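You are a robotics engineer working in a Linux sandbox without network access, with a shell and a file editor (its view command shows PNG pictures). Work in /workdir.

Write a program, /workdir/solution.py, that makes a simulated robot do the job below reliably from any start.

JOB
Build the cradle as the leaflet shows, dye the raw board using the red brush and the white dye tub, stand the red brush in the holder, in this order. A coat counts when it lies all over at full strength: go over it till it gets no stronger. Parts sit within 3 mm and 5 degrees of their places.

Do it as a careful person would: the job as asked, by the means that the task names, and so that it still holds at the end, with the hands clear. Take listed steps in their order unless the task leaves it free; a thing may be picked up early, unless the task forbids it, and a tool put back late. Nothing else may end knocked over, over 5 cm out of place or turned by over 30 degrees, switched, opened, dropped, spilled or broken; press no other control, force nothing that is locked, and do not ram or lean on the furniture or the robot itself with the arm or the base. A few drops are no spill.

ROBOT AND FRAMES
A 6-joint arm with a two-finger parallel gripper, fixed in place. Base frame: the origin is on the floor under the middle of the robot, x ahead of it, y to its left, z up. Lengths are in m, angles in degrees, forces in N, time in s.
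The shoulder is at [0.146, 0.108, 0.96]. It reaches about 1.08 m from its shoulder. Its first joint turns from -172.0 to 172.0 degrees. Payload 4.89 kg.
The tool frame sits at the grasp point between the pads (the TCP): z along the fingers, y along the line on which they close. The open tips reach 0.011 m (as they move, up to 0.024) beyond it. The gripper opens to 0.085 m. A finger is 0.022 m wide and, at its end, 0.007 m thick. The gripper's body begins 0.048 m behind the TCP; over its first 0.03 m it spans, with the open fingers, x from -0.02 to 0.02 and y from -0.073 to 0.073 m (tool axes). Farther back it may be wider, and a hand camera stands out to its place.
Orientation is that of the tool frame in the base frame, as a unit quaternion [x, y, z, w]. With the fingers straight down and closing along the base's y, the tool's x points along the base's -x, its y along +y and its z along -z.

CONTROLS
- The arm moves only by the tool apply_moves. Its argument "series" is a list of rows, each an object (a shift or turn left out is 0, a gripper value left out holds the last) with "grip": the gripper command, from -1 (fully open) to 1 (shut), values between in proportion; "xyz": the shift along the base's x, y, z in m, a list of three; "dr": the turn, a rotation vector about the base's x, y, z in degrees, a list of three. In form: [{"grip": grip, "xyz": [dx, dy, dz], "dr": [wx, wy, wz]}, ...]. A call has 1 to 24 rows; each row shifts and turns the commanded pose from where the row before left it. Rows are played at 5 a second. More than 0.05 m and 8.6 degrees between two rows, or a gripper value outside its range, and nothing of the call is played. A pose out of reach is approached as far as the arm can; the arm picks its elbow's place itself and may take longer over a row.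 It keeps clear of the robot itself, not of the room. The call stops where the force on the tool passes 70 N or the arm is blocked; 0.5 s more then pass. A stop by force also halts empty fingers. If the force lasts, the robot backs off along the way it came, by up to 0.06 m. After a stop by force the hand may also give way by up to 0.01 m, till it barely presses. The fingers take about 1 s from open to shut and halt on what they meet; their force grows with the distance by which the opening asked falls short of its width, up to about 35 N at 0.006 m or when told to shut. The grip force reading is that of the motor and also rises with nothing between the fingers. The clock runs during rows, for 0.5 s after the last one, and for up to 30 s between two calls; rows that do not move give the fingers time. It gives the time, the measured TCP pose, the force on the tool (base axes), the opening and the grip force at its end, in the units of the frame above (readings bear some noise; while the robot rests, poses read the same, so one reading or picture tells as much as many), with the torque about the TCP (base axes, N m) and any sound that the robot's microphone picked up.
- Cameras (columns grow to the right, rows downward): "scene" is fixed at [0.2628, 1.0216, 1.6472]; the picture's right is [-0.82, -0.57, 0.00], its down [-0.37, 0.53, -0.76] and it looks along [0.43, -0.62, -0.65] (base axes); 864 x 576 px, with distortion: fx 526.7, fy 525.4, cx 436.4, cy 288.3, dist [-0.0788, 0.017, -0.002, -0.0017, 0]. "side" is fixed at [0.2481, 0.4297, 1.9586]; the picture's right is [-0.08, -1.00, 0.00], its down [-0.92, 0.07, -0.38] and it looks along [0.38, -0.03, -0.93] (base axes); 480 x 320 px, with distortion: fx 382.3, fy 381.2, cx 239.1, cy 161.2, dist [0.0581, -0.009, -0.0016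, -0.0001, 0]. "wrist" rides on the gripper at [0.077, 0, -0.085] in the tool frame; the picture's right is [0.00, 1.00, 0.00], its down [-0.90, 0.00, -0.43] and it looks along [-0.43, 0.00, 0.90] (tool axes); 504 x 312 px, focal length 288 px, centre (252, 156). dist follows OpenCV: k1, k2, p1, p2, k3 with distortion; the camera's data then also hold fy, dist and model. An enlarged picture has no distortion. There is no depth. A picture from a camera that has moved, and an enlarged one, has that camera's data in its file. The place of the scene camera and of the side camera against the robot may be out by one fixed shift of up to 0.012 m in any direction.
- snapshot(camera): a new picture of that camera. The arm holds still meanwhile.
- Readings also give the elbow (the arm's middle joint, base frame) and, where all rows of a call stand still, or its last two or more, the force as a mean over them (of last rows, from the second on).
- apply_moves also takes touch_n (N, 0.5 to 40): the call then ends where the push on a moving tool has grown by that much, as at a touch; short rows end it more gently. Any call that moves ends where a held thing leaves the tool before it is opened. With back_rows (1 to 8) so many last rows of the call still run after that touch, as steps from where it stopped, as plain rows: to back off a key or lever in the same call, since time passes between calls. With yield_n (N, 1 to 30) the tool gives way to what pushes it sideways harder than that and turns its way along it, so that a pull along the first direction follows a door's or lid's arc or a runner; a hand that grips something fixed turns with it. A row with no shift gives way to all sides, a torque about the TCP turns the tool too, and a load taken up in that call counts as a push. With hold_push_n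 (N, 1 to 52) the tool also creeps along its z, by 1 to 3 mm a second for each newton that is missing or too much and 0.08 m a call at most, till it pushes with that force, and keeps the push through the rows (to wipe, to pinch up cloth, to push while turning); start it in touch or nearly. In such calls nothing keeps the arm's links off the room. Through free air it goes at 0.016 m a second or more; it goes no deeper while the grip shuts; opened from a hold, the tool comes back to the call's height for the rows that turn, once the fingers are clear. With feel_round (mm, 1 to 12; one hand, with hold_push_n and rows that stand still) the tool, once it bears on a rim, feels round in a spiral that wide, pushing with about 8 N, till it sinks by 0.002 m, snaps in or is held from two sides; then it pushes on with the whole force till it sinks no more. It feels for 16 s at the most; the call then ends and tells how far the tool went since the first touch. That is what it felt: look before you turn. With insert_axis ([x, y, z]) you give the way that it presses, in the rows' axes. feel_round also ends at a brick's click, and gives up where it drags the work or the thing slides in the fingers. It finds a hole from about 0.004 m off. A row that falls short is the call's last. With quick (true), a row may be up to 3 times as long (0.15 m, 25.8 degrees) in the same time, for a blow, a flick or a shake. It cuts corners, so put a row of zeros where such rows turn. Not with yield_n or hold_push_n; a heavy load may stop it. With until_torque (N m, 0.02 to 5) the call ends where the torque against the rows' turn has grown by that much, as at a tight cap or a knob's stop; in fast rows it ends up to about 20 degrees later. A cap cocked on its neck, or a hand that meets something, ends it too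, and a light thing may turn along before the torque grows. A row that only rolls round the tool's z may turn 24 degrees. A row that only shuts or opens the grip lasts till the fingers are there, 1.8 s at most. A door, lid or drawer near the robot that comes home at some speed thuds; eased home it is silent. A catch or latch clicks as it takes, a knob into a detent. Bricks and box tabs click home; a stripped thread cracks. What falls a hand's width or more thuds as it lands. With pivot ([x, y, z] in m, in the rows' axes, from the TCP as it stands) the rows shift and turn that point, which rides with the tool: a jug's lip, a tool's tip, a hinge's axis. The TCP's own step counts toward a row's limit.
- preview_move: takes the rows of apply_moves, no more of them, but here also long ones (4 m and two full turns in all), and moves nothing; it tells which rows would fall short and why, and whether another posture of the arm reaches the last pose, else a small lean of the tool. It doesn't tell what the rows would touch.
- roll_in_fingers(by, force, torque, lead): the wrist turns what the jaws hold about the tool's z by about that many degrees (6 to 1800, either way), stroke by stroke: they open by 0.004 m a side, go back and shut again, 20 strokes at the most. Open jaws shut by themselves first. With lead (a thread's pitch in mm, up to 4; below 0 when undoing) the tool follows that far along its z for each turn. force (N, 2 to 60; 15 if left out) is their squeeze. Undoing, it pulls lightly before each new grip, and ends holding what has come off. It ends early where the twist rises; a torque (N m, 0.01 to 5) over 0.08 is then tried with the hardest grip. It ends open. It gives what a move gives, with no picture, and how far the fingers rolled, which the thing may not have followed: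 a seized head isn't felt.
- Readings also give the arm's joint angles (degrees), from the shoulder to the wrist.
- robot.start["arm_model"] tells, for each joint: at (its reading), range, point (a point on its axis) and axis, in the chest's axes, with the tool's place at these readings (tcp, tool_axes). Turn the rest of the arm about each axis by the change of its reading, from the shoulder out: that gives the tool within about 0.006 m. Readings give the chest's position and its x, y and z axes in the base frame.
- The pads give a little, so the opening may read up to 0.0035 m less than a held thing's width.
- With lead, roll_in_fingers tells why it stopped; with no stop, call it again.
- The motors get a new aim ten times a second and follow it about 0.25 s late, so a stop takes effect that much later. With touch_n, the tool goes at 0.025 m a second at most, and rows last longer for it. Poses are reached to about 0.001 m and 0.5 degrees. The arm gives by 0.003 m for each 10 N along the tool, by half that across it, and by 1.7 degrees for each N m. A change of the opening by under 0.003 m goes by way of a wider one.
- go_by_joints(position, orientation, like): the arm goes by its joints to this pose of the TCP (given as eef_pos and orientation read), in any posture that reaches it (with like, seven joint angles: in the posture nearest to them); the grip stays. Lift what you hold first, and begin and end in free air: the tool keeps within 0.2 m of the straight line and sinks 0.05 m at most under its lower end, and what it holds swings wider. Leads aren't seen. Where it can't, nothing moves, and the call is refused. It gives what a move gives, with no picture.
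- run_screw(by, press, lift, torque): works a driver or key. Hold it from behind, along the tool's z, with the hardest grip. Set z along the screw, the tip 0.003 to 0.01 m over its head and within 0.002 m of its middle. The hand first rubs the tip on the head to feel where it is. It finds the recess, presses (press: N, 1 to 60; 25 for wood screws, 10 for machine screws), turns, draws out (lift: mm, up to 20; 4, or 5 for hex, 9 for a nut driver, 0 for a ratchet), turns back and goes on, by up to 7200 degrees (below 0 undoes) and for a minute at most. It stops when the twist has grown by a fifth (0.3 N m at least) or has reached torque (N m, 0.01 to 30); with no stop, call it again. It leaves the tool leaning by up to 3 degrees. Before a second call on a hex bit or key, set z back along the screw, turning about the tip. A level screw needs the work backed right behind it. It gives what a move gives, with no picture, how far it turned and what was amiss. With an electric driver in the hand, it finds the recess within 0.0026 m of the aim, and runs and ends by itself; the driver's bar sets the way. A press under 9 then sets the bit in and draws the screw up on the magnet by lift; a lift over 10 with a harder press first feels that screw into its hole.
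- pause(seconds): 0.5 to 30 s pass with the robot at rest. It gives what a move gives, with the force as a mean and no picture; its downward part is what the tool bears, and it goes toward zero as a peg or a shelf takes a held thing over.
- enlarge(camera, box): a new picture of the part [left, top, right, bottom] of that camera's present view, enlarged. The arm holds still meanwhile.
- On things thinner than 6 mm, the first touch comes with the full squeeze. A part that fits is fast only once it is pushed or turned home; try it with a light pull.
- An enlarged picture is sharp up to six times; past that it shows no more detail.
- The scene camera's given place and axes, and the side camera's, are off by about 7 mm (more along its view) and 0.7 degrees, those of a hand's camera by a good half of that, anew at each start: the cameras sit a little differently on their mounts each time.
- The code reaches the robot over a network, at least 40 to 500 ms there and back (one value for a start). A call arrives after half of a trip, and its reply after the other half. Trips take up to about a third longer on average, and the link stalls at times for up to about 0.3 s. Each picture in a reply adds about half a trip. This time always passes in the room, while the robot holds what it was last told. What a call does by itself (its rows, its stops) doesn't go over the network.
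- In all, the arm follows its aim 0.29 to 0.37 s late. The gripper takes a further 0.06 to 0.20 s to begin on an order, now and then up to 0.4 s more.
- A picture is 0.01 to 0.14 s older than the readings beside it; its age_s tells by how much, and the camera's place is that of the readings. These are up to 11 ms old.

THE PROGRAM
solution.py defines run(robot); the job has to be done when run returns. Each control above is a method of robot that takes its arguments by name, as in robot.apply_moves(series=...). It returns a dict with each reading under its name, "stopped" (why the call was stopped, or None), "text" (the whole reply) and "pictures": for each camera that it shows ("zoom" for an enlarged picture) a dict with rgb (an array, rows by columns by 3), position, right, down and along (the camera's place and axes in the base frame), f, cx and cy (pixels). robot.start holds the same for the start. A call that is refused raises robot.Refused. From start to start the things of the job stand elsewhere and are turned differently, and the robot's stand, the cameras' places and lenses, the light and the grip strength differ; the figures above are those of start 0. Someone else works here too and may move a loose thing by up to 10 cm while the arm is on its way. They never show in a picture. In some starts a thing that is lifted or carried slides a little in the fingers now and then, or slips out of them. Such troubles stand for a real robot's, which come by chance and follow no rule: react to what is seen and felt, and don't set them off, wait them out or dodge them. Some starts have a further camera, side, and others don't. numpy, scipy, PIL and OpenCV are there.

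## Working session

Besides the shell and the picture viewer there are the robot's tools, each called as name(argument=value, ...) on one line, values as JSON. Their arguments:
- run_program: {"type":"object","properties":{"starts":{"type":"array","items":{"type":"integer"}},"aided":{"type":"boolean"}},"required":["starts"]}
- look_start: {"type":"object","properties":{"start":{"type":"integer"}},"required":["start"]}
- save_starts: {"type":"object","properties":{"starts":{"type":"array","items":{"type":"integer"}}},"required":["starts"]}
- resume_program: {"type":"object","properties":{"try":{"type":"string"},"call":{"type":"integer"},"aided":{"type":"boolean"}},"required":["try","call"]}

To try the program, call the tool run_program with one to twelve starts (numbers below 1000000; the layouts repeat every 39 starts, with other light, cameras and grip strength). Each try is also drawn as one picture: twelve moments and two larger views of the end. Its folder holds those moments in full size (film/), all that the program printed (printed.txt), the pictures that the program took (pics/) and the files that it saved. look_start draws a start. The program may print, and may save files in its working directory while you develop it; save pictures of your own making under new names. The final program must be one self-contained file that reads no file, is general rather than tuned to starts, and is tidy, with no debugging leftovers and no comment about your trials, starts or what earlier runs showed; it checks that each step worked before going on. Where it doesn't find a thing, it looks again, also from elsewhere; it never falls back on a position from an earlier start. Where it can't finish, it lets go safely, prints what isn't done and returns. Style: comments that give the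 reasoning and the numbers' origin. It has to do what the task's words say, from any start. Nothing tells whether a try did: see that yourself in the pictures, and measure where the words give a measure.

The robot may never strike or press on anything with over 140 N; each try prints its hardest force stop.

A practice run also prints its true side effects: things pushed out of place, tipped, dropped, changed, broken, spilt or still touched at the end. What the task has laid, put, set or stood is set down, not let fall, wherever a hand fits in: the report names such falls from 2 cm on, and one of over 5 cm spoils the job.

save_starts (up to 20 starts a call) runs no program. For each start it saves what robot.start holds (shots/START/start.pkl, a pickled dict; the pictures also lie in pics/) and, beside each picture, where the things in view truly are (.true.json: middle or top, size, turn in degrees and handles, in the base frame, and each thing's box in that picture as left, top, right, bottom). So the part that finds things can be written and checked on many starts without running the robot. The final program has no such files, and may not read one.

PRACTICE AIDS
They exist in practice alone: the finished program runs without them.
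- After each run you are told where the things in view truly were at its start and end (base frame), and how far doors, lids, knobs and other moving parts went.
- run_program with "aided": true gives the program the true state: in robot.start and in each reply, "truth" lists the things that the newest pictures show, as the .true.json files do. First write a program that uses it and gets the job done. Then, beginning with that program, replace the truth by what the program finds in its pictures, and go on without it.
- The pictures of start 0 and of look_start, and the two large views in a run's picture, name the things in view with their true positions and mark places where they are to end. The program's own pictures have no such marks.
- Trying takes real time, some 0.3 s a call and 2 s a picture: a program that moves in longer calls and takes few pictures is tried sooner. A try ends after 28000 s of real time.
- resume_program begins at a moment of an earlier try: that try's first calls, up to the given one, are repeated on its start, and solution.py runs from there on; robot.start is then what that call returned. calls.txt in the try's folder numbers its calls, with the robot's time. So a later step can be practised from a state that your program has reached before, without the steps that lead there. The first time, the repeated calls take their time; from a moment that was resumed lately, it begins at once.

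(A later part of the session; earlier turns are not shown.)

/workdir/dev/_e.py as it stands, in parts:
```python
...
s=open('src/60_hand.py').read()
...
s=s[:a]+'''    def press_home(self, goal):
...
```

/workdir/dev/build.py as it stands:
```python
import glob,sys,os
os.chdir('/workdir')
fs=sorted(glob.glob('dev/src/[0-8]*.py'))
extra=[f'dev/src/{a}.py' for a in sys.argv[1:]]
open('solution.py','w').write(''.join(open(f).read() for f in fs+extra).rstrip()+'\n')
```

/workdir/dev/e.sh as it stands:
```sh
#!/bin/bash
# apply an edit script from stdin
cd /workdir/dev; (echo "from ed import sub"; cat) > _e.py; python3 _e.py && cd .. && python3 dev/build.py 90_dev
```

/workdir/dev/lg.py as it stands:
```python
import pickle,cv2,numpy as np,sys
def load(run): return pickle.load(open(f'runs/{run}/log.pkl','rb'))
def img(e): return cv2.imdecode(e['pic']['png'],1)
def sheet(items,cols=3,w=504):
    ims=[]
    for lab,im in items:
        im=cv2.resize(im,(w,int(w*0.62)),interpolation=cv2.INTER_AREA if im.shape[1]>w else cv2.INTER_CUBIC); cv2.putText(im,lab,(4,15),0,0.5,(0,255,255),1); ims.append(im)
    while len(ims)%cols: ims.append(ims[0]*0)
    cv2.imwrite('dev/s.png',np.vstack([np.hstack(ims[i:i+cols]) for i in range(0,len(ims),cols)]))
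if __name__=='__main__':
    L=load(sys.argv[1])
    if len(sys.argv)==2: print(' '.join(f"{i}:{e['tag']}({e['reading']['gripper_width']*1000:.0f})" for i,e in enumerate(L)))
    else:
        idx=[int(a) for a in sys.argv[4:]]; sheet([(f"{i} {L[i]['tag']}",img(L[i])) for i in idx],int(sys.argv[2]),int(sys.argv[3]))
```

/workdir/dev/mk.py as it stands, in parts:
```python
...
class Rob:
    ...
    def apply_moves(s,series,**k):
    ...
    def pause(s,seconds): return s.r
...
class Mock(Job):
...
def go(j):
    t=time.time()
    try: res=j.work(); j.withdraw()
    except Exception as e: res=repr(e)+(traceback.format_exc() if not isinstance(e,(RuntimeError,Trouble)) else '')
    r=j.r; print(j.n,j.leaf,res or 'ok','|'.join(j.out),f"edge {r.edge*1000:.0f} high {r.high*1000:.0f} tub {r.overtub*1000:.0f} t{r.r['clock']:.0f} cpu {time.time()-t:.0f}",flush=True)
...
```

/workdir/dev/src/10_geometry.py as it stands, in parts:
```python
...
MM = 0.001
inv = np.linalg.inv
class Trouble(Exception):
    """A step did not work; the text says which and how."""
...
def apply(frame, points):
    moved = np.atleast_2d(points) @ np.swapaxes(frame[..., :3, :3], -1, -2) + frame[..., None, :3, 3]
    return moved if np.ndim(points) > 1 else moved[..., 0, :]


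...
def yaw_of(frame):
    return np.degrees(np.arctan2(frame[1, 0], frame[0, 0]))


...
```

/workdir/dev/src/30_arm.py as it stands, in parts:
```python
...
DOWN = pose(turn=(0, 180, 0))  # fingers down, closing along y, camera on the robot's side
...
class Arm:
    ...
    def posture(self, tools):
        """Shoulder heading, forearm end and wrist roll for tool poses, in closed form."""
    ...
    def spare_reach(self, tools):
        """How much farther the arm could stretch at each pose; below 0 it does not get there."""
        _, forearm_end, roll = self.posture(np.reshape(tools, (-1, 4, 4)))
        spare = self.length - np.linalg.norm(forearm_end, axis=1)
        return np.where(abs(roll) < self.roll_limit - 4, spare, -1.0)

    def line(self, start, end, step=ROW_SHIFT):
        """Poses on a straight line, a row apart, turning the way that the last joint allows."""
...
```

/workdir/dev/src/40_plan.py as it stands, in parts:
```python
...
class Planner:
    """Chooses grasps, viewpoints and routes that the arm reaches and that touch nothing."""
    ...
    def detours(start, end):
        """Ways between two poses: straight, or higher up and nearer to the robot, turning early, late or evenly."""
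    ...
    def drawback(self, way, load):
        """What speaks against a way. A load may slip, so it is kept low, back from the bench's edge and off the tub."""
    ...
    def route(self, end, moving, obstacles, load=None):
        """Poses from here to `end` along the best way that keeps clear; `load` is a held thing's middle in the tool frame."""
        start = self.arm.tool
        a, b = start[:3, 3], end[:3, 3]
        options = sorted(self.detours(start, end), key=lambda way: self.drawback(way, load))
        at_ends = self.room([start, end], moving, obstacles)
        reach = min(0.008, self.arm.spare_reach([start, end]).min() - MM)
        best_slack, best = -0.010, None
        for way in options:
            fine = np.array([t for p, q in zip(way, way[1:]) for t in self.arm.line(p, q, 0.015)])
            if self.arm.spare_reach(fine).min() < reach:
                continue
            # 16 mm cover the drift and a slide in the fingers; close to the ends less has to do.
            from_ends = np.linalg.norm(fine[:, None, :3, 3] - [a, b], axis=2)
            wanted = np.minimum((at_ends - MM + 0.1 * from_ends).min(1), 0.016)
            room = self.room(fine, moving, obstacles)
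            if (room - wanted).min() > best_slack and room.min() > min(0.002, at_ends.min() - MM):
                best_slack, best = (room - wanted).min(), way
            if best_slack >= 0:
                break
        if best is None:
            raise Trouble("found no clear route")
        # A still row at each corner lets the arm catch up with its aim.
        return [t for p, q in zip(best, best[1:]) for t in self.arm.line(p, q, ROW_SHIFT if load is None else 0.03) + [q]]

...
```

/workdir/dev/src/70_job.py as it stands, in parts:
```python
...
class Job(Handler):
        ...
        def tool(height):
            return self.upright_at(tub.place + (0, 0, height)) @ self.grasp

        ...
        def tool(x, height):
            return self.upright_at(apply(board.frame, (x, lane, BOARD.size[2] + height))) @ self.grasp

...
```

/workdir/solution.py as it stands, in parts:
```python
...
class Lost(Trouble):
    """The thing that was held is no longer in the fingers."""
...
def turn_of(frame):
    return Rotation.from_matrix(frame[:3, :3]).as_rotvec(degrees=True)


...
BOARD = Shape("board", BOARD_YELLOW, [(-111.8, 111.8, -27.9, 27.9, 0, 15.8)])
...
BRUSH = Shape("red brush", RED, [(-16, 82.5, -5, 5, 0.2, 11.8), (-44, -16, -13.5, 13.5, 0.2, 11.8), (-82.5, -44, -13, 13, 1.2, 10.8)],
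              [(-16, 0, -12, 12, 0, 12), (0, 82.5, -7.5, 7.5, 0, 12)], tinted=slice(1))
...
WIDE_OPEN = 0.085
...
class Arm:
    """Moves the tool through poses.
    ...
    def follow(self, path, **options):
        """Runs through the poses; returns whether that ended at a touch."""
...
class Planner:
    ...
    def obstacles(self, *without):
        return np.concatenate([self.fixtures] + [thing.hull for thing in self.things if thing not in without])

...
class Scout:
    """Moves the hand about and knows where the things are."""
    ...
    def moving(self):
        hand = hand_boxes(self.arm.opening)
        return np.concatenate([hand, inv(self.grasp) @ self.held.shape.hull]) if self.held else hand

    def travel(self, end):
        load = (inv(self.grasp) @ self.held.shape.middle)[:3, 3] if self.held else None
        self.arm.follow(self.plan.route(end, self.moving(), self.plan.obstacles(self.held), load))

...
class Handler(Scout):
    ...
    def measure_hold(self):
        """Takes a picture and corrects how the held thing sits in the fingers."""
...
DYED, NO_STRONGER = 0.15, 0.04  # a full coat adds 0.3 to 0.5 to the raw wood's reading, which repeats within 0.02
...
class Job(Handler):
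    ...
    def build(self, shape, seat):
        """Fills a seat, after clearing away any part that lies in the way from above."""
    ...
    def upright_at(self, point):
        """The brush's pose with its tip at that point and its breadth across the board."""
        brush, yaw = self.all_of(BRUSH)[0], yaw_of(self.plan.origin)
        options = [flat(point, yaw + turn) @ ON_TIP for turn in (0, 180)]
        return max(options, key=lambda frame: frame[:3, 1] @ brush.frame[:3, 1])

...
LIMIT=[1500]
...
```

```bash
cd /workdir; python3 dev/build.py; cat > dev/t9.py <<'EOF'
import sys; sys.path[:0]=['.','dev']
from mk import *
_r=Planner.route
def route(s,end,moving,obst,load=None):
    P=_r(s,end,moving,obst,load)
    if load is not None:
        c=apply(inv(s.origin),apply(np.array([s.arm.tool]+P),load))*1000
        if c[:,1].max()>max(175,c[0,1]+5,c[-1,1]+5) or c[:,2].max()>max(c[0,2],c[-1,2])+45:
            ends=[i for i in range(1,len(c)) if np.allclose(c[i],c[i-1])]
            print('  route',[c[i].round().astype(int).tolist() for i in [0]+ends],'yaw',round(yaw_of(s.arm.tool@DOWN)),round(yaw_of(end@DOWN)),'roll',s.arm.posture(np.array([s.arm.tool,end]))[2].round(),'z',s.arm.tool[:3,2].round(2),end[:3,2].round(2))
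    return P
Planner.route=route
Job.dye=lambda s:setattr(s,'coated',True)
for n,leaf in eval(sys.argv[1]): go(Mock(n,leaf))
EOF
export OMP_NUM_THREADS=1; (python3 -W ignore dev/t9.py "[(5,(357,49)),(8,(361,35)),(1,(367,57)),(12,(361,35))]" > dev/o1.txt & python3 -W ignore dev/t9.py "[(6,(369,61)),(20,(357,49)),(22,(357,49)),(21,(357,49))]" > dev/o2.txt; wait); cat dev/o1.txt dev/o2.txt | cut -c1-230
```

```text
  route [[322, 156, 33], [322, 376, 92], [0, 178, 92], [0, -42, 42]] yaw -95 -90 roll [126.  95.] z [-0.02 -0.26 -0.97] [-0.   -0.26 -0.97]
5 (357, 49) ok earer c0.6 r0 t15 h81|earer c2.2 r0 t10 h41|l bar c6.2 r0 t40 h52|l bar c0.9 r0 t0 h52|board c0.5 r0 t0 h78 edge -171 high 81 tub 0 t202 cpu 37
8 (361, 35) ok earer c0.6 r0 t15 h51|earer c0.6 r0 t15 h41|l bar c3.1 r0 t50 h62|l bar c0.8 r0 t0 h52|board c0.5 r0 t0 h78 edge 47 high 78 tub 0 t202 cpu 35
1 (367, 57) ok earer c0.6 r0 t15 h51|earer c3.6 r5 t15 h40|l bar c3.6 r0 t45 h52|l bar c1.3 r0 t25 h52|board c0.5 r0 t0 h78 edge 52 high 78 tub 0 t202 cpu 34
  route [[288, 151, 33], [288, 152, 122], [0, 152, 122], [0, -42, 42]] yaw 83 90 roll [-62. -92.] z [ 0.04  0.34 -0.94] [ 0.    0.34 -0.94]
  route [[291, 90, 33], [291, 110, 92], [0, 62, 92], [0, 42, 42]] yaw 93 90 roll [-73. -91.] z [-0.01  0.26 -0.97] [ 0.    0.26 -0.97]
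  route [[-335, 59, 31], [-335, 79, 101], [79, 28, 101], [95, 0, 51]] yaw 128 180 roll [-146. -170.] z [ 0.35 -0.45 -0.82] [ 0.57 -0.   -0.82]
12 (361, 35) ok earer c1.0 r0 t20 h111|earer c0.8 r0 t15 h81|l bar c3.1 r0 t35 h92|l bar c0.8 r0 t0 h52|board c0.6 r0 t10 h78 edge 47 high 111 tub 115 t200 cpu 30
6 (369, 61) ok earer c0.6 r0 t15 h51|earer c4.5 r5 t5 h40|l bar c4.3 r0 t0 h70|l bar c3.3 r0 t45 h52|l bar c1.0 r0 tnan h52|board c0.5 r0 t0 h78 edge 52 high 78 tub 0 t250 cpu 63
  route [[240, 157, 33], [240, 267, 77], [0, 69, 77], [0, -42, 42]] yaw -98 -90 roll [129.  99.] z [-0.04 -0.26 -0.97] [-0.   -0.26 -0.97]
  route [[-249, 162, 31], [-249, 162, 131], [95, 139, 131], [95, 0, 51]] yaw -91 180 roll [  37. -171.] z [ 0.01  0.82 -0.57] [ 0.82 -0.   -0.57]
20 (357, 49) ok earer c0.6 r0 t15 h66|earer c5.4 r5 t10 h40|l bar c5.6 r0 t55 h122|l bar c0.8 r0 t0 h52|board c0.5 r0 t0 h78 edge -62 high 122 tub 0 t197 cpu 39
  route [[309, 154, 33], [309, 264, 52], [0, 68, 52], [0, -42, 42]] yaw -91 -90 roll [124.  98.] z [-0.   -0.26 -0.97] [-0.   -0.26 -0.97]
22 (357, 49) ok earer c0.6 r0 t15 h41|earer c1.5 r0 t15 h41|l bar c6.2 r0 t40 h52|l bar c0.9 r0 t0 h52|board c0.5 r0 t0 h78 edge -59 high 78 tub 0 t202 cpu 38
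  route [[-227, 142, 31], [-227, 142, 171], [95, 120, 171], [95, 0, 51]] yaw -94 180 roll [  49. -164.] z [ 0.06  0.82 -0.57] [ 0.82 -0.   -0.57]
21 (357, 49) ok earer c3.2 r0 t15 h51|earer c2.3 r5 t15 h40|l bar c5.5 r0 t55 h162|l bar c0.9 r0 t0 h52|board c0.5 r0 t0 h78 edge 38 high 162 tub 0 t210 cpu 35
```

```bash
cd /workdir; dev/e.sh <<'EOF'
s=open('src/40_plan.py').read()
a=s.index("        options = sorted(self.detours("); b=s.index("        if best is None:\n            raise Trouble(\"found no clear route")
s=s[:a]+'''        options = sorted(((self.drawback(way, load), way) for way in self.detours(start, end)), key=lambda item: item[0])
        at_ends = self.room([start, end], moving, obstacles)
        reach = min(0.008, self.arm.spare_reach([start, end]).min() - MM)
        least, best = np.inf, None
        for cost, way in options:
            if cost >= least:
                break
            fine = np.array([t for p, q in zip(way, way[1:]) for t in self.arm.line(p, q, 0.015)])
            if self.arm.spare_reach(fine).min() < reach:
                continue
            # 16 mm cover the drift and a slide in the fingers; close to the ends less has to do.
            from_ends = np.linalg.norm(fine[:, None, :3, 3] - [a, b], axis=2)
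            wanted = np.minimum((at_ends - MM + 0.1 * from_ends).min(1), 0.016)
            room = self.room(fine, moving, obstacles)
            short = max((wanted - room).max(), 0)
            cost += (short / 0.010) ** 2
            if cost < least and short < 0.010 and room.min() > min(0.002, at_ends.min() - MM):
                least, best = cost, way
'''+s[b:]
open('src/40_plan.py','w').write(s)
EOF
python3 dev/build.py; export OMP_NUM_THREADS=1; (python3 -W ignore dev/t9.py "[(5,(357,49)),(15,(357,49)),(1,(357,49)),(12,(361,35))]" > dev/o1.txt & python3 -W ignore dev/t9.py "[(23,(357,49)),(20,(357,49)),(22,(357,49)),(21,(357,49))]" > dev/o2.txt; wait); cat dev/o1.txt dev/o2.txt | cut -c1-230
```

```text
5 (357, 49) ok earer c0.6 r0 t15 h51|earer c2.2 r0 t10 h31|l bar c6.2 r0 t40 h52|l bar c0.9 r0 t0 h52|board c0.5 r0 t0 h78 edge 49 high 78 tub 0 t199 cpu 34
15 (357, 49) ok earer c0.7 r0 t15 h51|earer c2.3 r5 t15 h31|l bar c6.2 r0 t40 h52|l bar c5.8 r5 t15 h51|board c0.5 r0 t0 h78 edge 52 high 78 tub 0 t199 cpu 34
  route [[-260, 152, 31], [-260, 152, 131], [95, 128, 131], [95, 0, 51]] yaw -89 180 roll [  33. -170.] z [-0.01  0.82 -0.57] [ 0.82 -0.   -0.57]
1 (357, 49) ok earer c0.6 r0 t15 h51|earer c2.3 r5 t15 h31|l bar c5.6 r0 t55 h122|l bar c1.3 r0 t25 h52|board c0.5 r0 t0 h78 edge 30 high 122 tub 0 t199 cpu 38
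  route [[288, 151, 33], [288, 151, 122], [0, 151, 122], [0, -42, 42]] yaw 83 90 roll [-62. -92.] z [ 0.04  0.34 -0.94] [ 0.    0.34 -0.94]
  route [[291, 90, 33], [291, 90, 92], [0, 42, 92], [0, 42, 42]] yaw 93 90 roll [-73. -91.] z [-0.01  0.26 -0.97] [ 0.    0.26 -0.97]
12 (361, 35) ok earer c1.0 r0 t20 h111|earer c0.8 r0 t15 h81|l bar c3.1 r0 t35 h77|l bar c0.8 r0 t0 h52|board c0.6 r0 t10 h78 edge 47 high 111 tub 115 t200 cpu 29
23 (357, 49) ok earer c2.4 r0 t35 h51|earer c4.0 r-5 t15 h31|l bar c6.0 r0 t40 h77|l bar c0.8 r0 t0 h52|board c0.6 r0 t10 h78 edge 53 high 78 tub 0 t207 cpu 27
  route [[-249, 162, 31], [-249, 162, 101], [95, 139, 101], [95, 0, 51]] yaw -91 180 roll [  37. -171.] z [ 0.01  0.82 -0.57] [ 0.82 -0.   -0.57]
20 (357, 49) ok earer c0.6 r0 t15 h51|earer c5.4 r5 t10 h31|l bar c5.6 r0 t55 h92|l bar c0.8 r0 t0 h52|board c0.5 r0 t0 h78 edge 19 high 92 tub 0 t196 cpu 37
22 (357, 49) ok earer c0.6 r0 t15 h51|earer c1.5 r0 t15 h31|l bar c6.2 r0 t40 h52|l bar c0.9 r0 t0 h52|board c0.5 r0 t0 h78 edge 51 high 78 tub 0 t199 cpu 30
  route [[-227, 142, 31], [-227, 142, 171], [95, 120, 171], [95, 0, 51]] yaw -94 180 roll [  49. -164.] z [ 0.06  0.82 -0.57] [ 0.82 -0.   -0.57]
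21 (357, 49) ok earer c3.2 r0 t15 h51|earer c2.3 r5 t15 h31|l bar c5.5 r0 t55 h162|l bar c0.9 r0 t0 h52|board c0.5 r0 t0 h78 edge 38 high 162 tub 0 t210 cpu 32
```

```bash
cd /workdir; cat > dev/src/96_drop.py <<'EOF'
# test: things are let go of in mid-carry, to practise recovery
LIMIT[0]=1500
MODE=__MODE__
_D=dict(n=0,rng=None,last=-99)
_follow=Arm.follow; _travel=Scout.travel
def _drop_travel(self,end):
    if _D['rng'] is None: _D['rng']=np.random.default_rng(int(self.arm.robot.start['pictures']['wrist']['rgb'].sum())+__SEED__)
    rng=_D['rng']; h=self.held
    if h and _D['n']<MODE['most'] and rng.random()<MODE['brush' if h.shape is BRUSH else 'part'] and self.arm.reading['clock']<MODE.get('until',1100):
        load=(inv(self.grasp)@h.shape.middle)[:3,3]; path=self.plan.route(end,self.moving(),self.plan.obstacles(h),load); arm=self.arm
        if np.linalg.norm(end[:3,3]-arm.tool[:3,3])>0.06:
            _D['n']+=1; k=int(rng.integers(1,len(path))); 
            if k>6: arm.follow(path[:k-5]); path=path[k-5:k]
            else: path=path[:k]
            st=[arm.tool]+arm.line(arm.tool,path[0],0.048)+list(path[1:])
            rows=[{"xyz":(b[:3,3]-a[:3,3]).tolist(),"dr":turn_of(b@inv(a)).tolist()} for a,b in zip(st,st[1:])]
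            rows[-1]['grip']=float(np.clip(1-2*(arm.opening+0.012)/WIDE_OPEN,-1,1)); arm.last=arm.tool
            arm.reading=arm.robot.apply_moves(series=rows+[{},{}]); F=arm.tool@inv(self.grasp)
            print('DROP',h.shape.name,(apply(inv(self.plan.origin),(F@h.shape.middle)[:3,3])*1000).round(),'t',arm.reading['clock'])
            arm.reading=arm.robot.apply_moves(series=[{'grip':1.0}]); arm.reading=arm.robot.pause(seconds=1)
            if arm.opening<arm.holding-0.006:
                arm.holding=0; raise Lost('it slipped out of the fingers')
            print('   caught again',arm.opening)
    return _travel(self,end)
Scout.travel=_drop_travel
if MODE.get('nodye'): Job.dye=lambda s:setattr(s,'coated',True)
if MODE.get('quick'):
    def _quick_paint(self,board,lane):
        self.travel(self.upright_at(apply(board.frame,(0,lane,BOARD.size[2]+0.02)))@self.grasp); self.measure_hold()
    Job.paint=_quick_paint; DYED=-1; NO_STRONGER=9
    _dye=Job.dye
    def _more(self):
        _dye(self); self.coated=_D['n']>=MODE['most'] or len(self.shades)>3
    Job.dye=_more
EOF
cat > dev/drop.sh <<'EOF'
#!/bin/bash
cd /workdir; python3 dev/build.py 90_dev 96_drop; sed -i "s/__MODE__/$1/; s/__SEED__/${2:-0}/" solution.py; python3 -c "import solution"
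EOF
chmod +x dev/drop.sh; dev/drop.sh "dict(most=6,part=0.75,brush=0,nodye=1,until=900)" 1
```

```text
(no output)
```

run_program(starts=[15,16,17,18,19,20,12], aided=true)

```text
start 15: the program ran to its end; ended at 1212 s after 534 calls; force stops 0; side effects: none; picture: runs/023_start15/film.png
truly, at the start (base frame, m): notched bearer middle [0.705, 0.511, 0.812], turned -86.0 degrees; short nail bar middle [0.718, -0.114, 0.818], turned 2.0 degrees; notched bearer middle [0.759, 0.477, 0.812], turned -88.0 degrees; short nail bar middle [0.809, -0.138, 0.818], turned -177.0 degrees; raw board middle [0.702, 0.216, 0.808], turned -84.0 degrees; red brush middle [0.878, -0.115, 0.886], turned -90.0 degrees; white dye tub middle [0.9, -0.013, 0.828], turned -2.0 degrees; holder top [0.878, -0.115, 0.804], turned -90.0 degrees
truly, at the end (base frame, m): notched bearer middle [0.813, 0.19, 0.821], turned 90.0 degrees; short nail bar middle [0.856, 0.285, 0.838], turned -90.0 degrees; notched bearer middle [0.897, 0.19, 0.821], turned -90.0 degrees; short nail bar middle [0.856, 0.095, 0.838], turned -90.0 degrees; raw board middle [0.856, 0.19, 0.864], turned -90.0 degrees; red brush middle [0.878, -0.115, 0.886], turned -90.0 degrees; white dye tub middle [0.9, -0.013, 0.828], turned -2.0 degrees; holder top [0.878, -0.115, 0.804], turned -90.0 degrees
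-0.5 F [ 1.4 -1.4  4.1]
   sight #101/1 q0.93 board err [0.5 1.9 0.2] yaw -0.2
   sight #103/2 q0.89 board err [0.3 1.6 0.2] yaw -0.2
take board t=1138.9 cost 0.0 roll 0 w 0.056 at [-0.  0. 13.] z [-0.  0. -1.]
   sight #104/1 q0.91 board err [0.6 2.  0.2] yaw -0.1
   sight #105/1 q0.85 board err [0.1 2.  0.2] yaw -0.2
   hold #106 q0.89 moved [-0.1 -0.3 -0.2] [-0.   0.2  0.1] board err [ 0.5  1.7 -0.8] yaw -0.2
   hold #107 q0.86 moved [0.  0.3 0.7] [ 0.  -0.2  0. ] board err [ 0.5  2.3 -0.9] yaw -0.2
   pressed left 0.1 off [0.5 0.5] F [-0.2  0.2  3.2]
   seat True left 0.1 F [-0.2  0.2  3.2]
   sight #108/1 q0.95 board err [0.9 1.7 0.2] yaw -0.1
   sight #110/2 q0.91 board err [0.9 1.7 0.2] yaw -0.1
Done: cradle built, board dyed, brush in its holder.
cpu 366 clock 1212.2 pictures 111

start 16: the program ran to its end; ended at 58 s after 25 calls; force stops 0; side effects: none; picture: runs/023_start16/film.png
truly, at the start (base frame, m): notched bearer middle [0.742, 0.391, 0.812], turned -94.0 degrees; short nail bar middle [0.742, -0.204, 0.818], turned 157.0 degrees; notched bearer middle [0.81, 0.455, 0.812], turned 83.0 degrees; short nail bar middle [0.852, -0.126, 0.818], turned -18.0 degrees; raw board middle [0.763, 0.123, 0.808], turned -109.0 degrees; red brush middle [0.928, -0.215, 0.886], turned -90.0 degrees; white dye tub middle [0.864, -0.338, 0.828], turned 52.0 degrees; holder top [0.928, -0.215, 0.804], turned -90.0 degrees
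truly, at the end (base frame, m): notched bearer middle [0.742, 0.391, 0.812], turned -94.0 degrees; short nail bar middle [0.742, -0.204, 0.818], turned 157.0 degrees; notched bearer middle [0.81, 0.455, 0.812], turned 83.0 degrees; short nail bar middle [0.852, -0.126, 0.818], turned -18.0 degrees; raw board middle [0.763, 0.123, 0.808], turned -109.0 degrees; red brush middle [0.928, -0.215, 0.886], turned -90.0 degrees; white dye tub middle [0.864, -0.338, 0.828], turned 52.0 degrees; holder top [0.928, -0.215, 0.804], turned -90.0 degrees
Not done: stopped early: did not find the white dye tub
cpu 15 clock 58.4 pictures 12

start 17: the program ran to its end; ended at 1134 s after 471 calls; force stops 0; side effects: none; picture: runs/023_start17/film.png
truly, at the start (base frame, m): notched bearer middle [0.646, 0.591, 0.812], turned 95.0 degrees; short nail bar middle [0.697, 0.069, 0.818], turned -160.0 degrees; notched bearer middle [0.725, 0.608, 0.812], turned -89.0 degrees; short nail bar middle [0.795, -0.097, 0.818], turned -72.0 degrees; raw board middle [0.67, 0.3, 0.808], turned -102.0 degrees; red brush middle [0.828, -0.015, 0.886], turned -90.0 degrees; white dye tub middle [0.835, 0.084, 0.828], turned 12.0 degrees; holder top [0.828, -0.015, 0.804], turned -90.0 degrees
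truly, at the end (base frame, m): notched bearer middle [0.847, 0.289, 0.821], turned 90.0 degrees; short nail bar middle [0.805, 0.195, 0.838], turned -90.0 degrees; notched bearer middle [0.763, 0.29, 0.821], turned -90.0 degrees; short nail bar middle [0.805, 0.385, 0.838], turned -90.0 degrees; raw board middle [0.804, 0.29, 0.864], turned -90.0 degrees; red brush middle [0.828, -0.015, 0.886], turned -90.0 degrees; white dye tub middle [0.835, 0.084, 0.828], turned 12.0 degrees; holder top [0.828, -0.015, 0.804], turned -90.0 degrees
-0.4 -0.1] F [-0.4 -0.2  4.1]
   seat True left -0.2 F [-0.4 -0.2  4.1]
   sight #83/1 q0.81 nail bar err [-0.3  0.3  0.6] yaw -0.1
take board t=1064.5 cost 0.5 roll 0 w 0.056 at [-0.  0. 22.] z [ 0.  0. -1.]
   sight #84/1 q0.92 board err [-0.5  1.   0.9] yaw 0.0
   sight #85/1 q0.93 board err [-0.8  0.9  0.9] yaw 0.1
   hold #86 q0.99 moved [-0.1  0.4 -0.4] [ 0.   0.2 -0.1] board err [-0.1  0.8 -0.7] yaw 0.0
   hold #87 q0.90 moved [0.1 0.  0.1] [ 0.  -0.2 -0. ] board err [-0.3  0.8 -0.1] yaw -0.5
   pressed left -0.4 off [0.  0.3] F [ 1.7 -0.3  2.2]
   seat True left -0.4 F [ 1.7 -0.3  2.2]
   sight #88/1 q0.95 board err [-0.3  1.1  0.9] yaw 0.1
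   sight #90/2 q0.88 board err [-0.7  0.8  0.9] yaw 0.0
Done: cradle built, board dyed, brush in its holder.
cpu 310 clock 1133.6 pictures 91

start 18: the program ran to its end; ended at 781 s after 240 calls; force stops 0; side effects: none; picture: runs/023_start18/film.png
truly, at the start (base frame, m): notched bearer middle [0.692, 0.367, 0.812], turned -91.0 degrees; short nail bar middle [0.692, -0.196, 0.818], turned 2.0 degrees; notched bearer middle [0.738, 0.39, 0.812], turned -88.0 degrees; short nail bar middle [0.878, -0.325, 0.818], turned -137.0 degrees; raw board middle [0.728, 0.072, 0.808], turned 85.0 degrees; red brush middle [0.878, -0.215, 0.886], turned -90.0 degrees; white dye tub middle [0.817, -0.118, 0.828], turned -64.0 degrees; holder top [0.878, -0.215, 0.804], turned -90.0 degrees
truly, at the end (base frame, m): notched bearer middle [0.897, 0.09, 0.821], turned -90.0 degrees; short nail bar middle [0.692, -0.196, 0.818], turned 2.0 degrees; notched bearer middle [0.776, 0.091, 0.818], turned -91.0 degrees; short nail bar middle [0.878, -0.325, 0.818], turned -137.0 degrees; raw board middle [0.728, 0.072, 0.808], turned 85.0 degrees; red brush middle [0.878, -0.215, 0.886], turned -90.0 degrees; white dye tub middle [0.817, -0.118, 0.828], turned -64.0 degrees; holder top [0.878, -0.215, 0.804], turned -90.0 degrees
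_again bearer [0.782 0.092 0.809] # 46
   found q0.88 [0.782 0.091 0.809] bearer err [-1.5  0.4  0.5] yaw -0.2 tilt 39/35
Setback: found no way to take the bearer
find_again bearer [0.782 0.091 0.809] # 49
   found q0.88 [0.782 0.092 0.809] bearer err [-1.4  0.6  0.6] yaw -0.2 tilt 40/35
Setback: found no way to take the bearer
find_again bearer [0.782 0.092 0.809] # 52
   found q0.87 [0.782 0.091 0.809] bearer err [-1.3  0.4  0.1] yaw -0.2 tilt 39/35
Setback: found no way to take the bearer
find_again bearer [0.782 0.091 0.809] # 55
   found q0.87 [0.782 0.091 0.809] bearer err [-1.3  0.4  0.4] yaw -0.2 tilt 39/35
Setback: found no way to take the bearer
Not done: the cradle is not complete; the coat is not at full strength; the bearer was lost from sight
cpu 306 clock 781.1 pictures 58

start 19: the program ran to its end; ended at 1544 s after 482 calls; force stops 0; side effects: np strip0 on the floor; picture: runs/023_start19/film.png
truly, at the start (base frame, m): notched bearer middle [0.749, 0.517, 0.812], turned -85.0 degrees; short nail bar middle [0.756, -0.009, 0.818], turned -31.0 degrees; notched bearer middle [0.813, 0.526, 0.812], turned -93.0 degrees; short nail bar middle [0.842, -0.016, 0.818], turned -3.0 degrees; raw board middle [0.764, 0.248, 0.808], turned -87.0 degrees; red brush middle [0.928, -0.065, 0.886], turned -90.0 degrees; white dye tub middle [0.942, 0.038, 0.828], turned -6.0 degrees; holder top [0.928, -0.065, 0.804], turned -90.0 degrees
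truly, at the end (base frame, m): notched bearer middle [0.947, 0.24, 0.821], turned -90.0 degrees; short nail bar middle [0.602, 0.151, 0.015], turned 33.0 degrees; notched bearer middle [0.863, 0.24, 0.821], turned -90.0 degrees; short nail bar middle [0.842, -0.016, 0.818], turned -3.0 degrees; raw board middle [0.764, 0.248, 0.808], turned -87.0 degrees; red brush middle [0.928, -0.065, 0.886], turned -90.0 degrees; white dye tub middle [0.942, 0.038, 0.828], turned -6.0 degrees; holder top [0.928, -0.065, 0.804], turned -90.0 degrees
853] # 132
   sight #134/3 q0.25 nail bar NONE nail bar err [-177.7  336.7   52.2] yaw 65.1 tilt 12/0
Setback: did not find the nail bar again
Traceback (most recent call last):
  File "solution.py", line 1623, in run
    try: _run(robot)
         ~~~~^^^^^^^
  File "solution.py", line 1559, in run
    undone = job.work()
  File "solution.py", line 1530, in work
    if self.step():
       ~~~~~~~~~^^
  File "solution.py", line 1594, in wrapped
    b=before(self,*a,**k) if before else None; r=f(self,*a,**k)
      ~~~~~~^^^^^^^^^^^^^
  File "solution.py", line 1605, in _limit
    if s.arm.reading['clock']>LIMIT[0]: raise RuntimeError('dev time limit')
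                                        ^^^^^^^^^^^^^^^^^^^^^^^^^^^^^^^^^^^^
RuntimeError: dev time limit

cpu 662 clock 1543.5 pictures 145

start 20: the program ran to its end; ended at 1286 s after 611 calls; force stops 0; side effects: none; picture: runs/023_start20/film.png
truly, at the start (base frame, m): notched bearer middle [0.648, 0.43, 0.812], turned -98.0 degrees; short nail bar middle [0.643, -0.059, 0.818], turned -1.0 degrees; notched bearer middle [0.723, 0.483, 0.812], turned -87.0 degrees; short nail bar middle [0.738, -0.038, 0.818], turned 32.0 degrees; raw board middle [0.667, 0.171, 0.808], turned -88.0 degrees; red brush middle [0.828, -0.115, 0.886], turned -90.0 degrees; white dye tub middle [0.855, -0.009, 0.828], turned 91.0 degrees; holder top [0.828, -0.115, 0.804], turned -90.0 degrees
truly, at the end (base frame, m): notched bearer middle [0.847, 0.19, 0.821], turned -90.0 degrees; short nail bar middle [0.805, 0.285, 0.838], turned -90.0 degrees; notched bearer middle [0.763, 0.19, 0.821], turned 90.0 degrees; short nail bar middle [0.805, 0.095, 0.838], turned -90.0 degrees; raw board middle [0.805, 0.19, 0.864], turned -90.0 degrees; red brush middle [0.828, -0.115, 0.886], turned -90.0 degrees; white dye tub middle [0.855, -0.009, 0.828], turned 91.0 degrees; holder top [0.828, -0.115, 0.804], turned -90.0 degrees
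.2 off [0.4 0.2] F [-0.8  1.1  3.3]
   seat True left 0.2 F [-0.8  1.1  3.3]
   sight #74/1 q0.73 nail bar err [-0.5 -0.3 -0.1] yaw -0.0
take board t=1209.7 cost 0.5 roll 0 w 0.056 at [-0.  0. 22.] z [-0.  0. -1.]
   sight #75/1 q0.91 board err [ 0.1 -0.4  0.2] yaw 0.2
   sight #76/1 q0.93 board err [-0.1 -0.1  0.2] yaw 0.1
   hold #77 q0.99 moved [-0.1  0.5 -0.5] [0.  0.4 0. ] board err [-0.1 -0.5 -0.2] yaw 0.1
   hold #78 q0.88 moved [-0.   0.1  0.2] [0.  0.1 0.1] board err [-0.9 -0.4 -0.6] yaw -0.0
   pressed left -0.3 off [ 0.  -0.5] F [0.  1.  2.6]
   seat True left -0.3 F [0.  1.  2.6]
   sight #79/1 q0.95 board err [-0.3  0.1  0.2] yaw -0.0
   sight #81/2 q0.92 board err [ 0.2 -0.3  0.2] yaw -0.0
Done: cradle built, board dyed, brush in its holder.
cpu 244 clock 1286.2 pictures 82

start 12: the program ran to its end; ended at 1517 s after 440 calls; force stops 0; side effects: np strip0 on the floor; picture: runs/023_start12/film.png
truly, at the start (base frame, m): notched bearer middle [0.754, 0.478, 0.812], turned -97.0 degrees; short nail bar middle [0.747, -0.188, 0.818], turned 10.0 degrees; notched bearer middle [0.815, 0.481, 0.812], turned -87.0 degrees; short nail bar middle [0.846, -0.145, 0.818], turned -142.0 degrees; raw board middle [0.78, 0.075, 0.808], turned -69.0 degrees; red brush middle [0.928, -0.115, 0.886], turned -90.0 degrees; white dye tub middle [0.768, 0.265, 0.828], turned 169.0 degrees; holder top [0.928, -0.115, 0.804], turned -90.0 degrees
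truly, at the end (base frame, m): notched bearer middle [0.947, 0.19, 0.821], turned -90.0 degrees; short nail bar middle [0.601, 0.068, 0.015], turned -105.0 degrees; notched bearer middle [0.863, 0.19, 0.821], turned -90.0 degrees; short nail bar middle [0.827, 0.097, 0.837], turned -49.0 degrees; raw board middle [0.78, 0.075, 0.808], turned -69.0 degrees; red brush middle [0.928, -0.115, 0.886], turned -90.0 degrees; white dye tub middle [0.768, 0.265, 0.828], turned 169.0 degrees; holder top [0.928, -0.115, 0.804], turned -90.0 degrees
91
   sight #93/3 q0.20 nail bar NONE nail bar err [-75.3 123.1 143.7] yaw -63.6 tilt 0/90
Setback: did not find the nail bar again
find_again nail bar [0.752 0.22  0.963] # 107
   sight #109/3 q0.18 nail bar NONE nail bar err [-75.3 123.1 143.7] yaw -63.6 tilt 0/90
Setback: did not find the nail bar again
find_again nail bar [0.752 0.22  0.963] # 123
   sight #125/3 q0.21 nail bar NONE nail bar err [-75.3 123.1 143.7] yaw -63.6 tilt 0/90
Setback: did not find the nail bar again
find_again nail bar [0.752 0.22  0.963] # 136
   sight #138/3 q0.19 nail bar NONE nail bar err [-75.3 123.1 143.7] yaw -63.6 tilt 0/90
Setback: did not find the nail bar again
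Not done: the cradle is not complete; the coat is not at full strength; the nail bar was lost from sight
cpu 712 clock 1516.5 pictures 149
```

```bash
cd /workdir; cat > dev/sm.sh <<'EOF'
#!/bin/bash
# short story of runs
for r in "$@"; do echo "== $r"; grep -E "DROP|Setback|^take|found|leaflet|caught|felt|shove|Done|Not done|Error" runs/$r/printed.txt | sed 's/  */ /g; s/nail bar/bar/g; s/Setback: /!/; s/ roll 0//; s/ w 0\.0[0-9]* / /; s/it slipped out of the fingers/slip/; s/ F \[.*//' | cut -c1-${W:-84} | uniq | head -${N:-60}; done
EOF
chmod +x dev/sm.sh; N=34 dev/sm.sh 023_start12 023_start19 023_start18; cat runs/023_start16/printed.txt | head
```

```text
== 023_start12
 leaflet [361.3 35. 0. ] -90.5 
take bearer t=39.5 cost 1.0 at [ 6. 0. 29.] z [ 0.05 0.42 -0.91]
take bearer t=128.0 cost 1.0 at [16. 0. 27.] z [-0. 0. -1.]
take bar t=181.6 cost 3.0 at [-21. 0. 28.] z [ 0.4 -0.51 -0.77]
DROP bar [-334. 79. 86.] t 221.2
!slip
 found q0.86 [ 0.83 -0.142 0.8 ] bar err [1.3 0.1 0.4] yaw 0.2
take bar t=249.3 cost 3.0 at [-21. 0. 28.] z [ 0.4 -0.51 -0.77]
DROP bar [-67. 52. 88.] t 300.8
!slip
 found q0.64 [0.841 0.108 0.837] bar err [ 0.4 -0.8 -0.1] yaw 90.8 tilt 90/90
take bar t=328.7 cost 3.1 at [-21. 0. 28.] z [-0.12 0.63 -0.77]
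DROP bar [ 55. 153. 172.] t 396.3
!slip
!did not find the bar again
Not done: the cradle is not complete; the coat is not at full strength; the bar was 
== 023_start19
 leaflet [364.1 44.9 0. ] -90.4 
take bearer t=39.7 cost 1.4 at [ 6. 0. 29.] z [-0.04 0.42 -0.91]
!slip
 found q0.61 [0.751 0.439 0.809] bearer err [-0.4 -0.8 -0.8] yaw -0.3 tilt 5/5
take bearer t=120.3 cost 1.4 at [ 6. 0. 29.] z [ 0.03 0.35 -0.94]
!the fingers met something on the way down to the bearer
 found q0.66 [0.751 0.439 0.81 ] bearer err [-0.5 -0.9 -0.4] yaw -0.2 tilt 5/5
take bearer t=187.4 cost 1.4 at [ 6. 0. 29.] z [ 0.03 0.35 -0.94]
DROP bearer [ -0. 127. 60.] t 250.6
!slip
 found q0.71 [0.774 0.237 0.816] bearer err [-0.2 -0.8 -0.6] yaw -0.5
take bearer t=272.9 cost 3.1 at [ 7. 0. 33.] z [-0.09 0.49 -0.87]
take bearer t=345.6 cost 2.2 roll 5 at [ 2. 0. 28.] z [ 0.01 0.17 -0.98]
!the bearer lies otherwise than was planned for
take bearer t=374.0 cost 0.6 at [ 2. 0. 28.] z [ 0.01 0.17 -0.98]
DROP bearer [115. 89. 43.] t 410.5
!slip
 found q0.85 [0.811 0.378 0.799] bearer err [-0.2 -0.4 -0.5] yaw 0.3
take bearer t=439.9 cost 1.2 at [11. 0. 29.] z [ 0.01 0.34 -0.94]
DROP bearer [138. 114. 42.] t 493.5
!slip
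 found q0.86 [0.809 0.377 0.799] bearer err [-0.3 -0.6 -0.5] yaw -0.2
take bearer t=516.5 cost 1.1 at [-12. 0. 29.] z [ 0.01 0.26 -0.97]
take bar t=592.2 cost 3.4 at [-21. 0. 28.] z [ 0.34 0.55 -0.77]
DROP bar [-10. 44. 60.] t 634.3
!slip
 found q0.31 [0.791 0.3 0.821] bar err [-0.8 -0.5 0.5] yaw 0.2 tilt 18/18
take bar t=718.0 cost 6.1 at [-72. 0. 28.] z [ 0.61 0.15 -0.78]
DROP bar [ 87. 239. 61.] t 775.9
!slip
!did not find the bar again
 if s.arm.reading['clock']>LIMIT[0]: raise RuntimeError('dev time limit')
RuntimeError: dev time limit
== 023_start18
 leaflet [361. 35.2 0. ] -90.4 
take bearer t=39.9 cost 2.9 at [ 5. 0. 29.] z [ 0.01 0.34 -0.94]
DROP bearer [ -1. -11. 45.] t 110.1
!slip
 found q0.76 [0.87 0.09 0.809] bearer err [-1.1 -0.2 0.1] yaw 0.2
take bearer t=138.5 cost 0.7 at [ 5. 0. 29.] z [-0.01 0.34 -0.94]
take bearer t=218.7 cost 0.7 at [-5. 0. 29.] z [ 0.01 -0.34 -0.94]
DROP bearer [219. 120. 55.] t 267.3
!slip
 found q0.86 [0.729 0.335 0.801] bearer err [-0.4 0.2 0.7] yaw -0.0
take bearer t=292.1 cost 0.7 at [-5. 0. 29.] z [ 0.01 -0.34 -0.94]
DROP bearer [245. 128. 42.] t 353.0
!slip
 found q0.86 [0.727 0.335 0.801] bearer err [-0.6 0.2 0.7] yaw 0.3
take bearer t=377.8 cost 0.7 at [-5. 0. 29.] z [ 0. -0.34 -0.94]
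DROP bearer [ -0. 100. 42.] t 437.7
 caught again 0.0242
!slip
 found q0.89 [0.782 0.091 0.809] bearer err [-1.4 0.5 0.7] yaw -0.2 tilt 40/35
!found no way to take the bearer
 found q0.43 [0.782 0.091 0.809] bearer err [-1.4 0.4 0.5] yaw -0.2 tilt 40/35
!found no way to take the bearer
 found q0.87 [0.782 0.091 0.809] bearer err [-1.4 0.4 0.4] yaw -0.2 tilt 39/35
!found no way to take the bearer
 found q0.86 [0.782 0.092 0.809] bearer err [-1.4 0.6 0.4] yaw -0.2 tilt 39/35
!found no way to take the bearer
 found q0.88 [0.782 0.091 0.809] bearer err [-1.5 0.4 0.5] yaw -0.2 tilt 39/35
!found no way to take the bearer
 found q0.88 [0.782 0.092 0.809] bearer err [-1.4 0.6 0.6] yaw -0.2 tilt 40/35
!found no way to take the bearer
 found q0.87 [0.782 0.091 0.809] bearer err [-1.3 0.4 0.1] yaw -0.2 tilt 39/35
!found no way to take the bearer
 found q0.87 [0.782 0.091 0.809] bearer err [-1.3 0.4 0.4] yaw -0.2 tilt 39/35
!found no way to take the bearer
Not done: stopped early: did not find the white dye tub
cpu 15 clock 58.4 pictures 12
                                                                                                                                                                                                                                                                                                                                                                                                                                                                                                                                                                                                                                                                                                                                                                                                                                                                                                                                                                                                                                                                                                                                                                                                                                                                                                                                                                                                           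                                                                                                                                                                                                                                                                                                                                                         
```

```bash
cd /workdir; W=70 dev/sm.sh 023_start15 023_start17 023_start20 | grep -v '^!slip'
```

```text
== 023_start15
 leaflet [361.1 34.9 0. ] -90.5 
take bearer t=37.1 cost 1.0 at [ 5. 0. 29.] z [-0.02 0.34 -0.94]
DROP bearer [ -2. 149. 61.] t 98.4
!did not find the bearer again
 found q0.31 [0.71 0.299 0.8 ] board err [1.1 1.9 0.2] yaw 0.2
 found q0.75 [0.715 0.273 0.817] bearer err [ 0.5 1.3 -0.3] yaw 0.4
take bearer t=339.2 cost 0.7 at [ 5. 0. 29.] z [-0.01 0.34 -0.94]
DROP bearer [229. 96. 62.] t 399.8
 found q0.90 [0.75 0.442 0.8 ] bearer err [ 0.5 0.9 -0.1] yaw 0.0
take bearer t=425.3 cost 0.7 at [ 5. 0. 29.] z [-0.01 0.34 -0.94]
take bearer t=501.2 cost 2.5 at [-5. 0. 29.] z [ 0.01 -0.34 -0.94]
DROP bearer [ 66. 120. 49.] t 546.2
 found q0.76 [0.729 0.27 0.817] bearer err [ 1.1 1.2 -0.4] yaw 0.2
take bearer t=568.5 cost 2.5 at [-5. 0. 29.] z [ 0.01 -0.34 -0.94]
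DROP bearer [21. 63. 43.] t 617.1
 found q0.83 [0.763 0.22 0.823] bearer err [ 0.6 1. -1.3] yaw 0.1 tilt
take bearer t=640.0 cost 8.2 at [-70. -0. -14.] z [-0.01 0.5 -0.87]
take bearer t=729.3 cost 1.2 at [-7. 0. 29.] z [ 0. 0.87 -0.5 ]
DROP bearer [ -3. 119. 137.] t 782.5
 found q0.87 [0.764 0.19 0.8 ] bearer err [ 0.7 1.5 -0.1] yaw 0.3
take bearer t=803.5 cost 4.7 roll 5 at [31. 0. 31.] z [ 0. 0. -1.]
take bar t=873.4 cost 3.2 at [-21. 0. 28.] z [-0.02 0.64 -0.77]
take bar t=937.0 cost 4.1 at [-66. 0. 28.] z [ 0.01 -0.17 -0.98]
take bar t=1008.6 cost 0.8 at [-1. 0. 27.] z [-0. 0.09 -1. ]
take board t=1072.6 cost 0.5 at [-0. 0. 22.] z [-0. 0. -1.]
take board t=1138.9 cost 0.0 at [-0. 0. 13.] z [-0. 0. -1.]
Done: cradle built, board dyed, brush in its holder.
== 023_start17
 leaflet [361.2 35.8 0. ] -90.2 
take bearer t=37.4 cost 0.6 at [-2. 0. 28.] z [ 0.01 -0.17 -0.98]
DROP bearer [ -4. -44. 43.] t 105.0
 found q0.67 [0.826 0.285 0.809] bearer err [-0.8 -0. -0.3] yaw -0.4
take bearer t=127.8 cost 0.6 at [-2. 0. 28.] z [-0.01 -0.18 -0.98]
take bearer t=213.2 cost 2.2 roll 5 at [ 2. 0. 28.] z [-0. 0.17 -0.98]
DROP bearer [-2. 60. 52.] t 257.9
 found q0.75 [0.724 0.287 0.806] bearer err [-0.4 0.7 -0.2] yaw -0.4 t
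take bearer t=284.4 cost 7.5 roll 5 at [-67. 0. 29.] z [ 0.29 0.33 -0.
take bar t=372.3 cost 2.9 at [-21. 0. 28.] z [ 0.61 0.2 -0.77]
DROP bar [-47. 114. 61.] t 421.6
 found q0.39 [0.687 0.25 0.824] bar err [-0.6 0.8 -1. ] yaw -0.2 tilt 
take bar t=445.4 cost 3.1 at [-21. 0. 28.] z [ 0.22 -0.6 -0.77]
DROP bar [-192. 97. 100.] t 499.8
 found q0.83 [0.703 0.084 0.801] bar err [-0.5 -0.1 0.6] yaw 0.0
take bar t=526.2 cost 3.1 at [-21. 0. 28.] z [ 0.2 -0.61 -0.77]
DROP bar [-120. 67. 101.] t 585.1
 found q0.78 [0.728 0.128 0.816] bar err [-1.6 0.9 0.5] yaw -179.8 til
take bar t=612.7 cost 3.1 at [-19. 0. 26.] z [ 0.84 0.01 -0.54]
!the bar lies otherwise than was planned for
take bar t=649.1 cost 4.1 at [-21. 0. 28.] z [-0.54 0.01 -0.84]
!the bar is not where it was
 found q0.31 [0.68 0.251 0.816] bar err [-0.8 -0.1 -0.8] yaw -0.4
take bar t=775.7 cost 4.7 at [-22. 0. 31.] z [ 0.71 -0.02 -0.71]
DROP bar [58. 35. 61.] t 825.2
 found q0.54 [0.758 0.338 0.833] bar err [-0.9 0.1 -0.5] yaw 0.3
take bar t=849.1 cost 4.4 at [-22. 0. 31.] z [ 0.7 -0.12 -0.7 ]
take bar t=924.1 cost 8.5 at [-67. 18. 9.] z [ 0.17 -0.47 -0.87]
take bar t=991.6 cost 1.4 at [-7. 0. 29.] z [ 0.61 0.61 -0.5 ]
take board t=1064.5 cost 0.5 at [-0. 0. 22.] z [ 0. 0. -1.]
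Done: cradle built, board dyed, brush in its holder.
== 023_start20
 leaflet [360.7 35.7 0. ] -90.2 
take bearer t=38.6 cost 0.7 at [ 5. 0. 29.] z [ 0.05 0.34 -0.94]
DROP bearer [ -1. 131. 58.] t 108.8
 found q0.73 [0.65 0.189 0.816] bearer err [ 0.2 -0.8 -0.5] yaw -0.5
take bearer t=136.4 cost 2.4 at [-18. 0. 28.] z [ 0.01 -0.17 -0.98]
DROP bearer [263. 84. 52.] t 204.3
 found q0.90 [0.724 0.466 0.8 ] bearer err [-0.1 -0.3 -0.1] yaw -0.2
take bearer t=227.9 cost 2.6 at [ 5. 0. 29.] z [ 0.03 0.34 -0.94]
take bearer t=315.0 cost 2.4 roll 5 at [-5. 0. 29.] z [ 0. -0.34 -0.94
DROP bearer [55. 79. 44.] t 351.5
 found q0.82 [0.71 0.262 0.823] bearer err [ 0.3 -0.6 -1.3] yaw -0.2 t
take bearer t=375.1 cost 4.7 at [70. -0. -6.] z [ 0.01 -0.5 -0.87]
take bearer t=466.4 cost 1.2 at [ 7. 0. 29.] z [ 0.01 -0.87 -0.5 ]
 felt False at [-2.9 -3.4 -0.5] in 69s
 felt False at [-3.1 -3.2 0.1] in 66s
!the bearer would not go into its place
DROP bearer [ 79. 119. 58.] t 688.6
 found q0.59 [0.672 0.244 0.828] bearer err [ 0.2 -0.6 -0.8] yaw 0.4 t
take bearer t=713.8 cost 4.0 at [54. 17. 11.] z [-0.15 -0.48 -0.87]
take bearer t=810.2 cost 1.2 at [ 7. 0. 29.] z [-0.61 0.61 -0.5 ]
DROP bearer [124. 110. 148.] t 864.5
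 found q0.44 [0.685 0.361 0.82 ] bearer err [-0.4 -0.2 -0.8] yaw 0.2 t
take bearer t=891.4 cost 5.6 roll -5 at [ 7. 21. 11.] z [ 0.15 0.6 -0.
take bearer t=991.3 cost 1.2 at [ 7. 0. 29.] z [ 0.63 0.59 -0.5 ]
take bar t=1071.3 cost 3.2 at [-19. 0. 26.] z [ 0.02 0.77 -0.64]
take bar t=1148.2 cost 0.8 at [-0. 0. 26.] z [-0. 0. -1.]
take board t=1209.7 cost 0.5 at [-0. 0. 22.] z [-0. 0. -1.]
Done: cradle built, board dyed, brush in its holder.
```

```bash
cd /workdir; python3 dev/lg.py 023_start16 4 360 0 1 2 3 8 9 10 11; cat dev/pl.py
```

```text
# mock robot replaying the pics folder of a run (for surveys): class P
import sys,pickle,time,glob,json; sys.path[:0]=['.','dev']
import solution as S, lg, numpy as np, cv2
def pics(run):
    return sorted(glob.glob(f'runs/{run}/pics/*_wrist.png'),key=lambda f:int(f.split('/')[-1].split('_')[0]))[1:]
def pic(f):
    p=json.load(open(f[:-4]+'.json')); p['rgb']=cv2.imread(f)[:,:,::-1].copy(); return p
class P:
    def __init__(s,run):
        n=int(run.split("start")[1]); s.start=pickle.load(open(f'shots/{n%39}/start.pkl','rb')); s.F=pics(run); s.i=0
        s.truth=[x for f in glob.glob(f'shots/{n%39}/pics/*.true.json') for x in json.load(open(f))['things']]
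    def snapshot(s,camera):
        s.i+=1; return {'pictures':{'wrist':pic(s.F[s.i-1])},'truth':s.truth}
def surveyed(run):
    f,t,l=S.Arm.follow,S.Scout.travel,S.Scout.look; V=[]
    S.Arm.follow=lambda *a,**k:False; S.Scout.travel=lambda *a:None; S.Scout.look=lambda s:(V.append(l(s)),V[-1])[1]
    S.LOG.clear(); j=S.Job(P(run))
    try: j.survey()
    except S.Trouble as e: print('TROUBLE',e)
    S.Arm.follow,S.Scout.travel,S.Scout.look=f,t,l
    return j,V
if __name__=='__main__':
    for run in sys.argv[1:]:
        t=time.time(); print(run); j,V=surveyed(run); print(round(time.time()-t,1),'s',len(V),'pictures')
```

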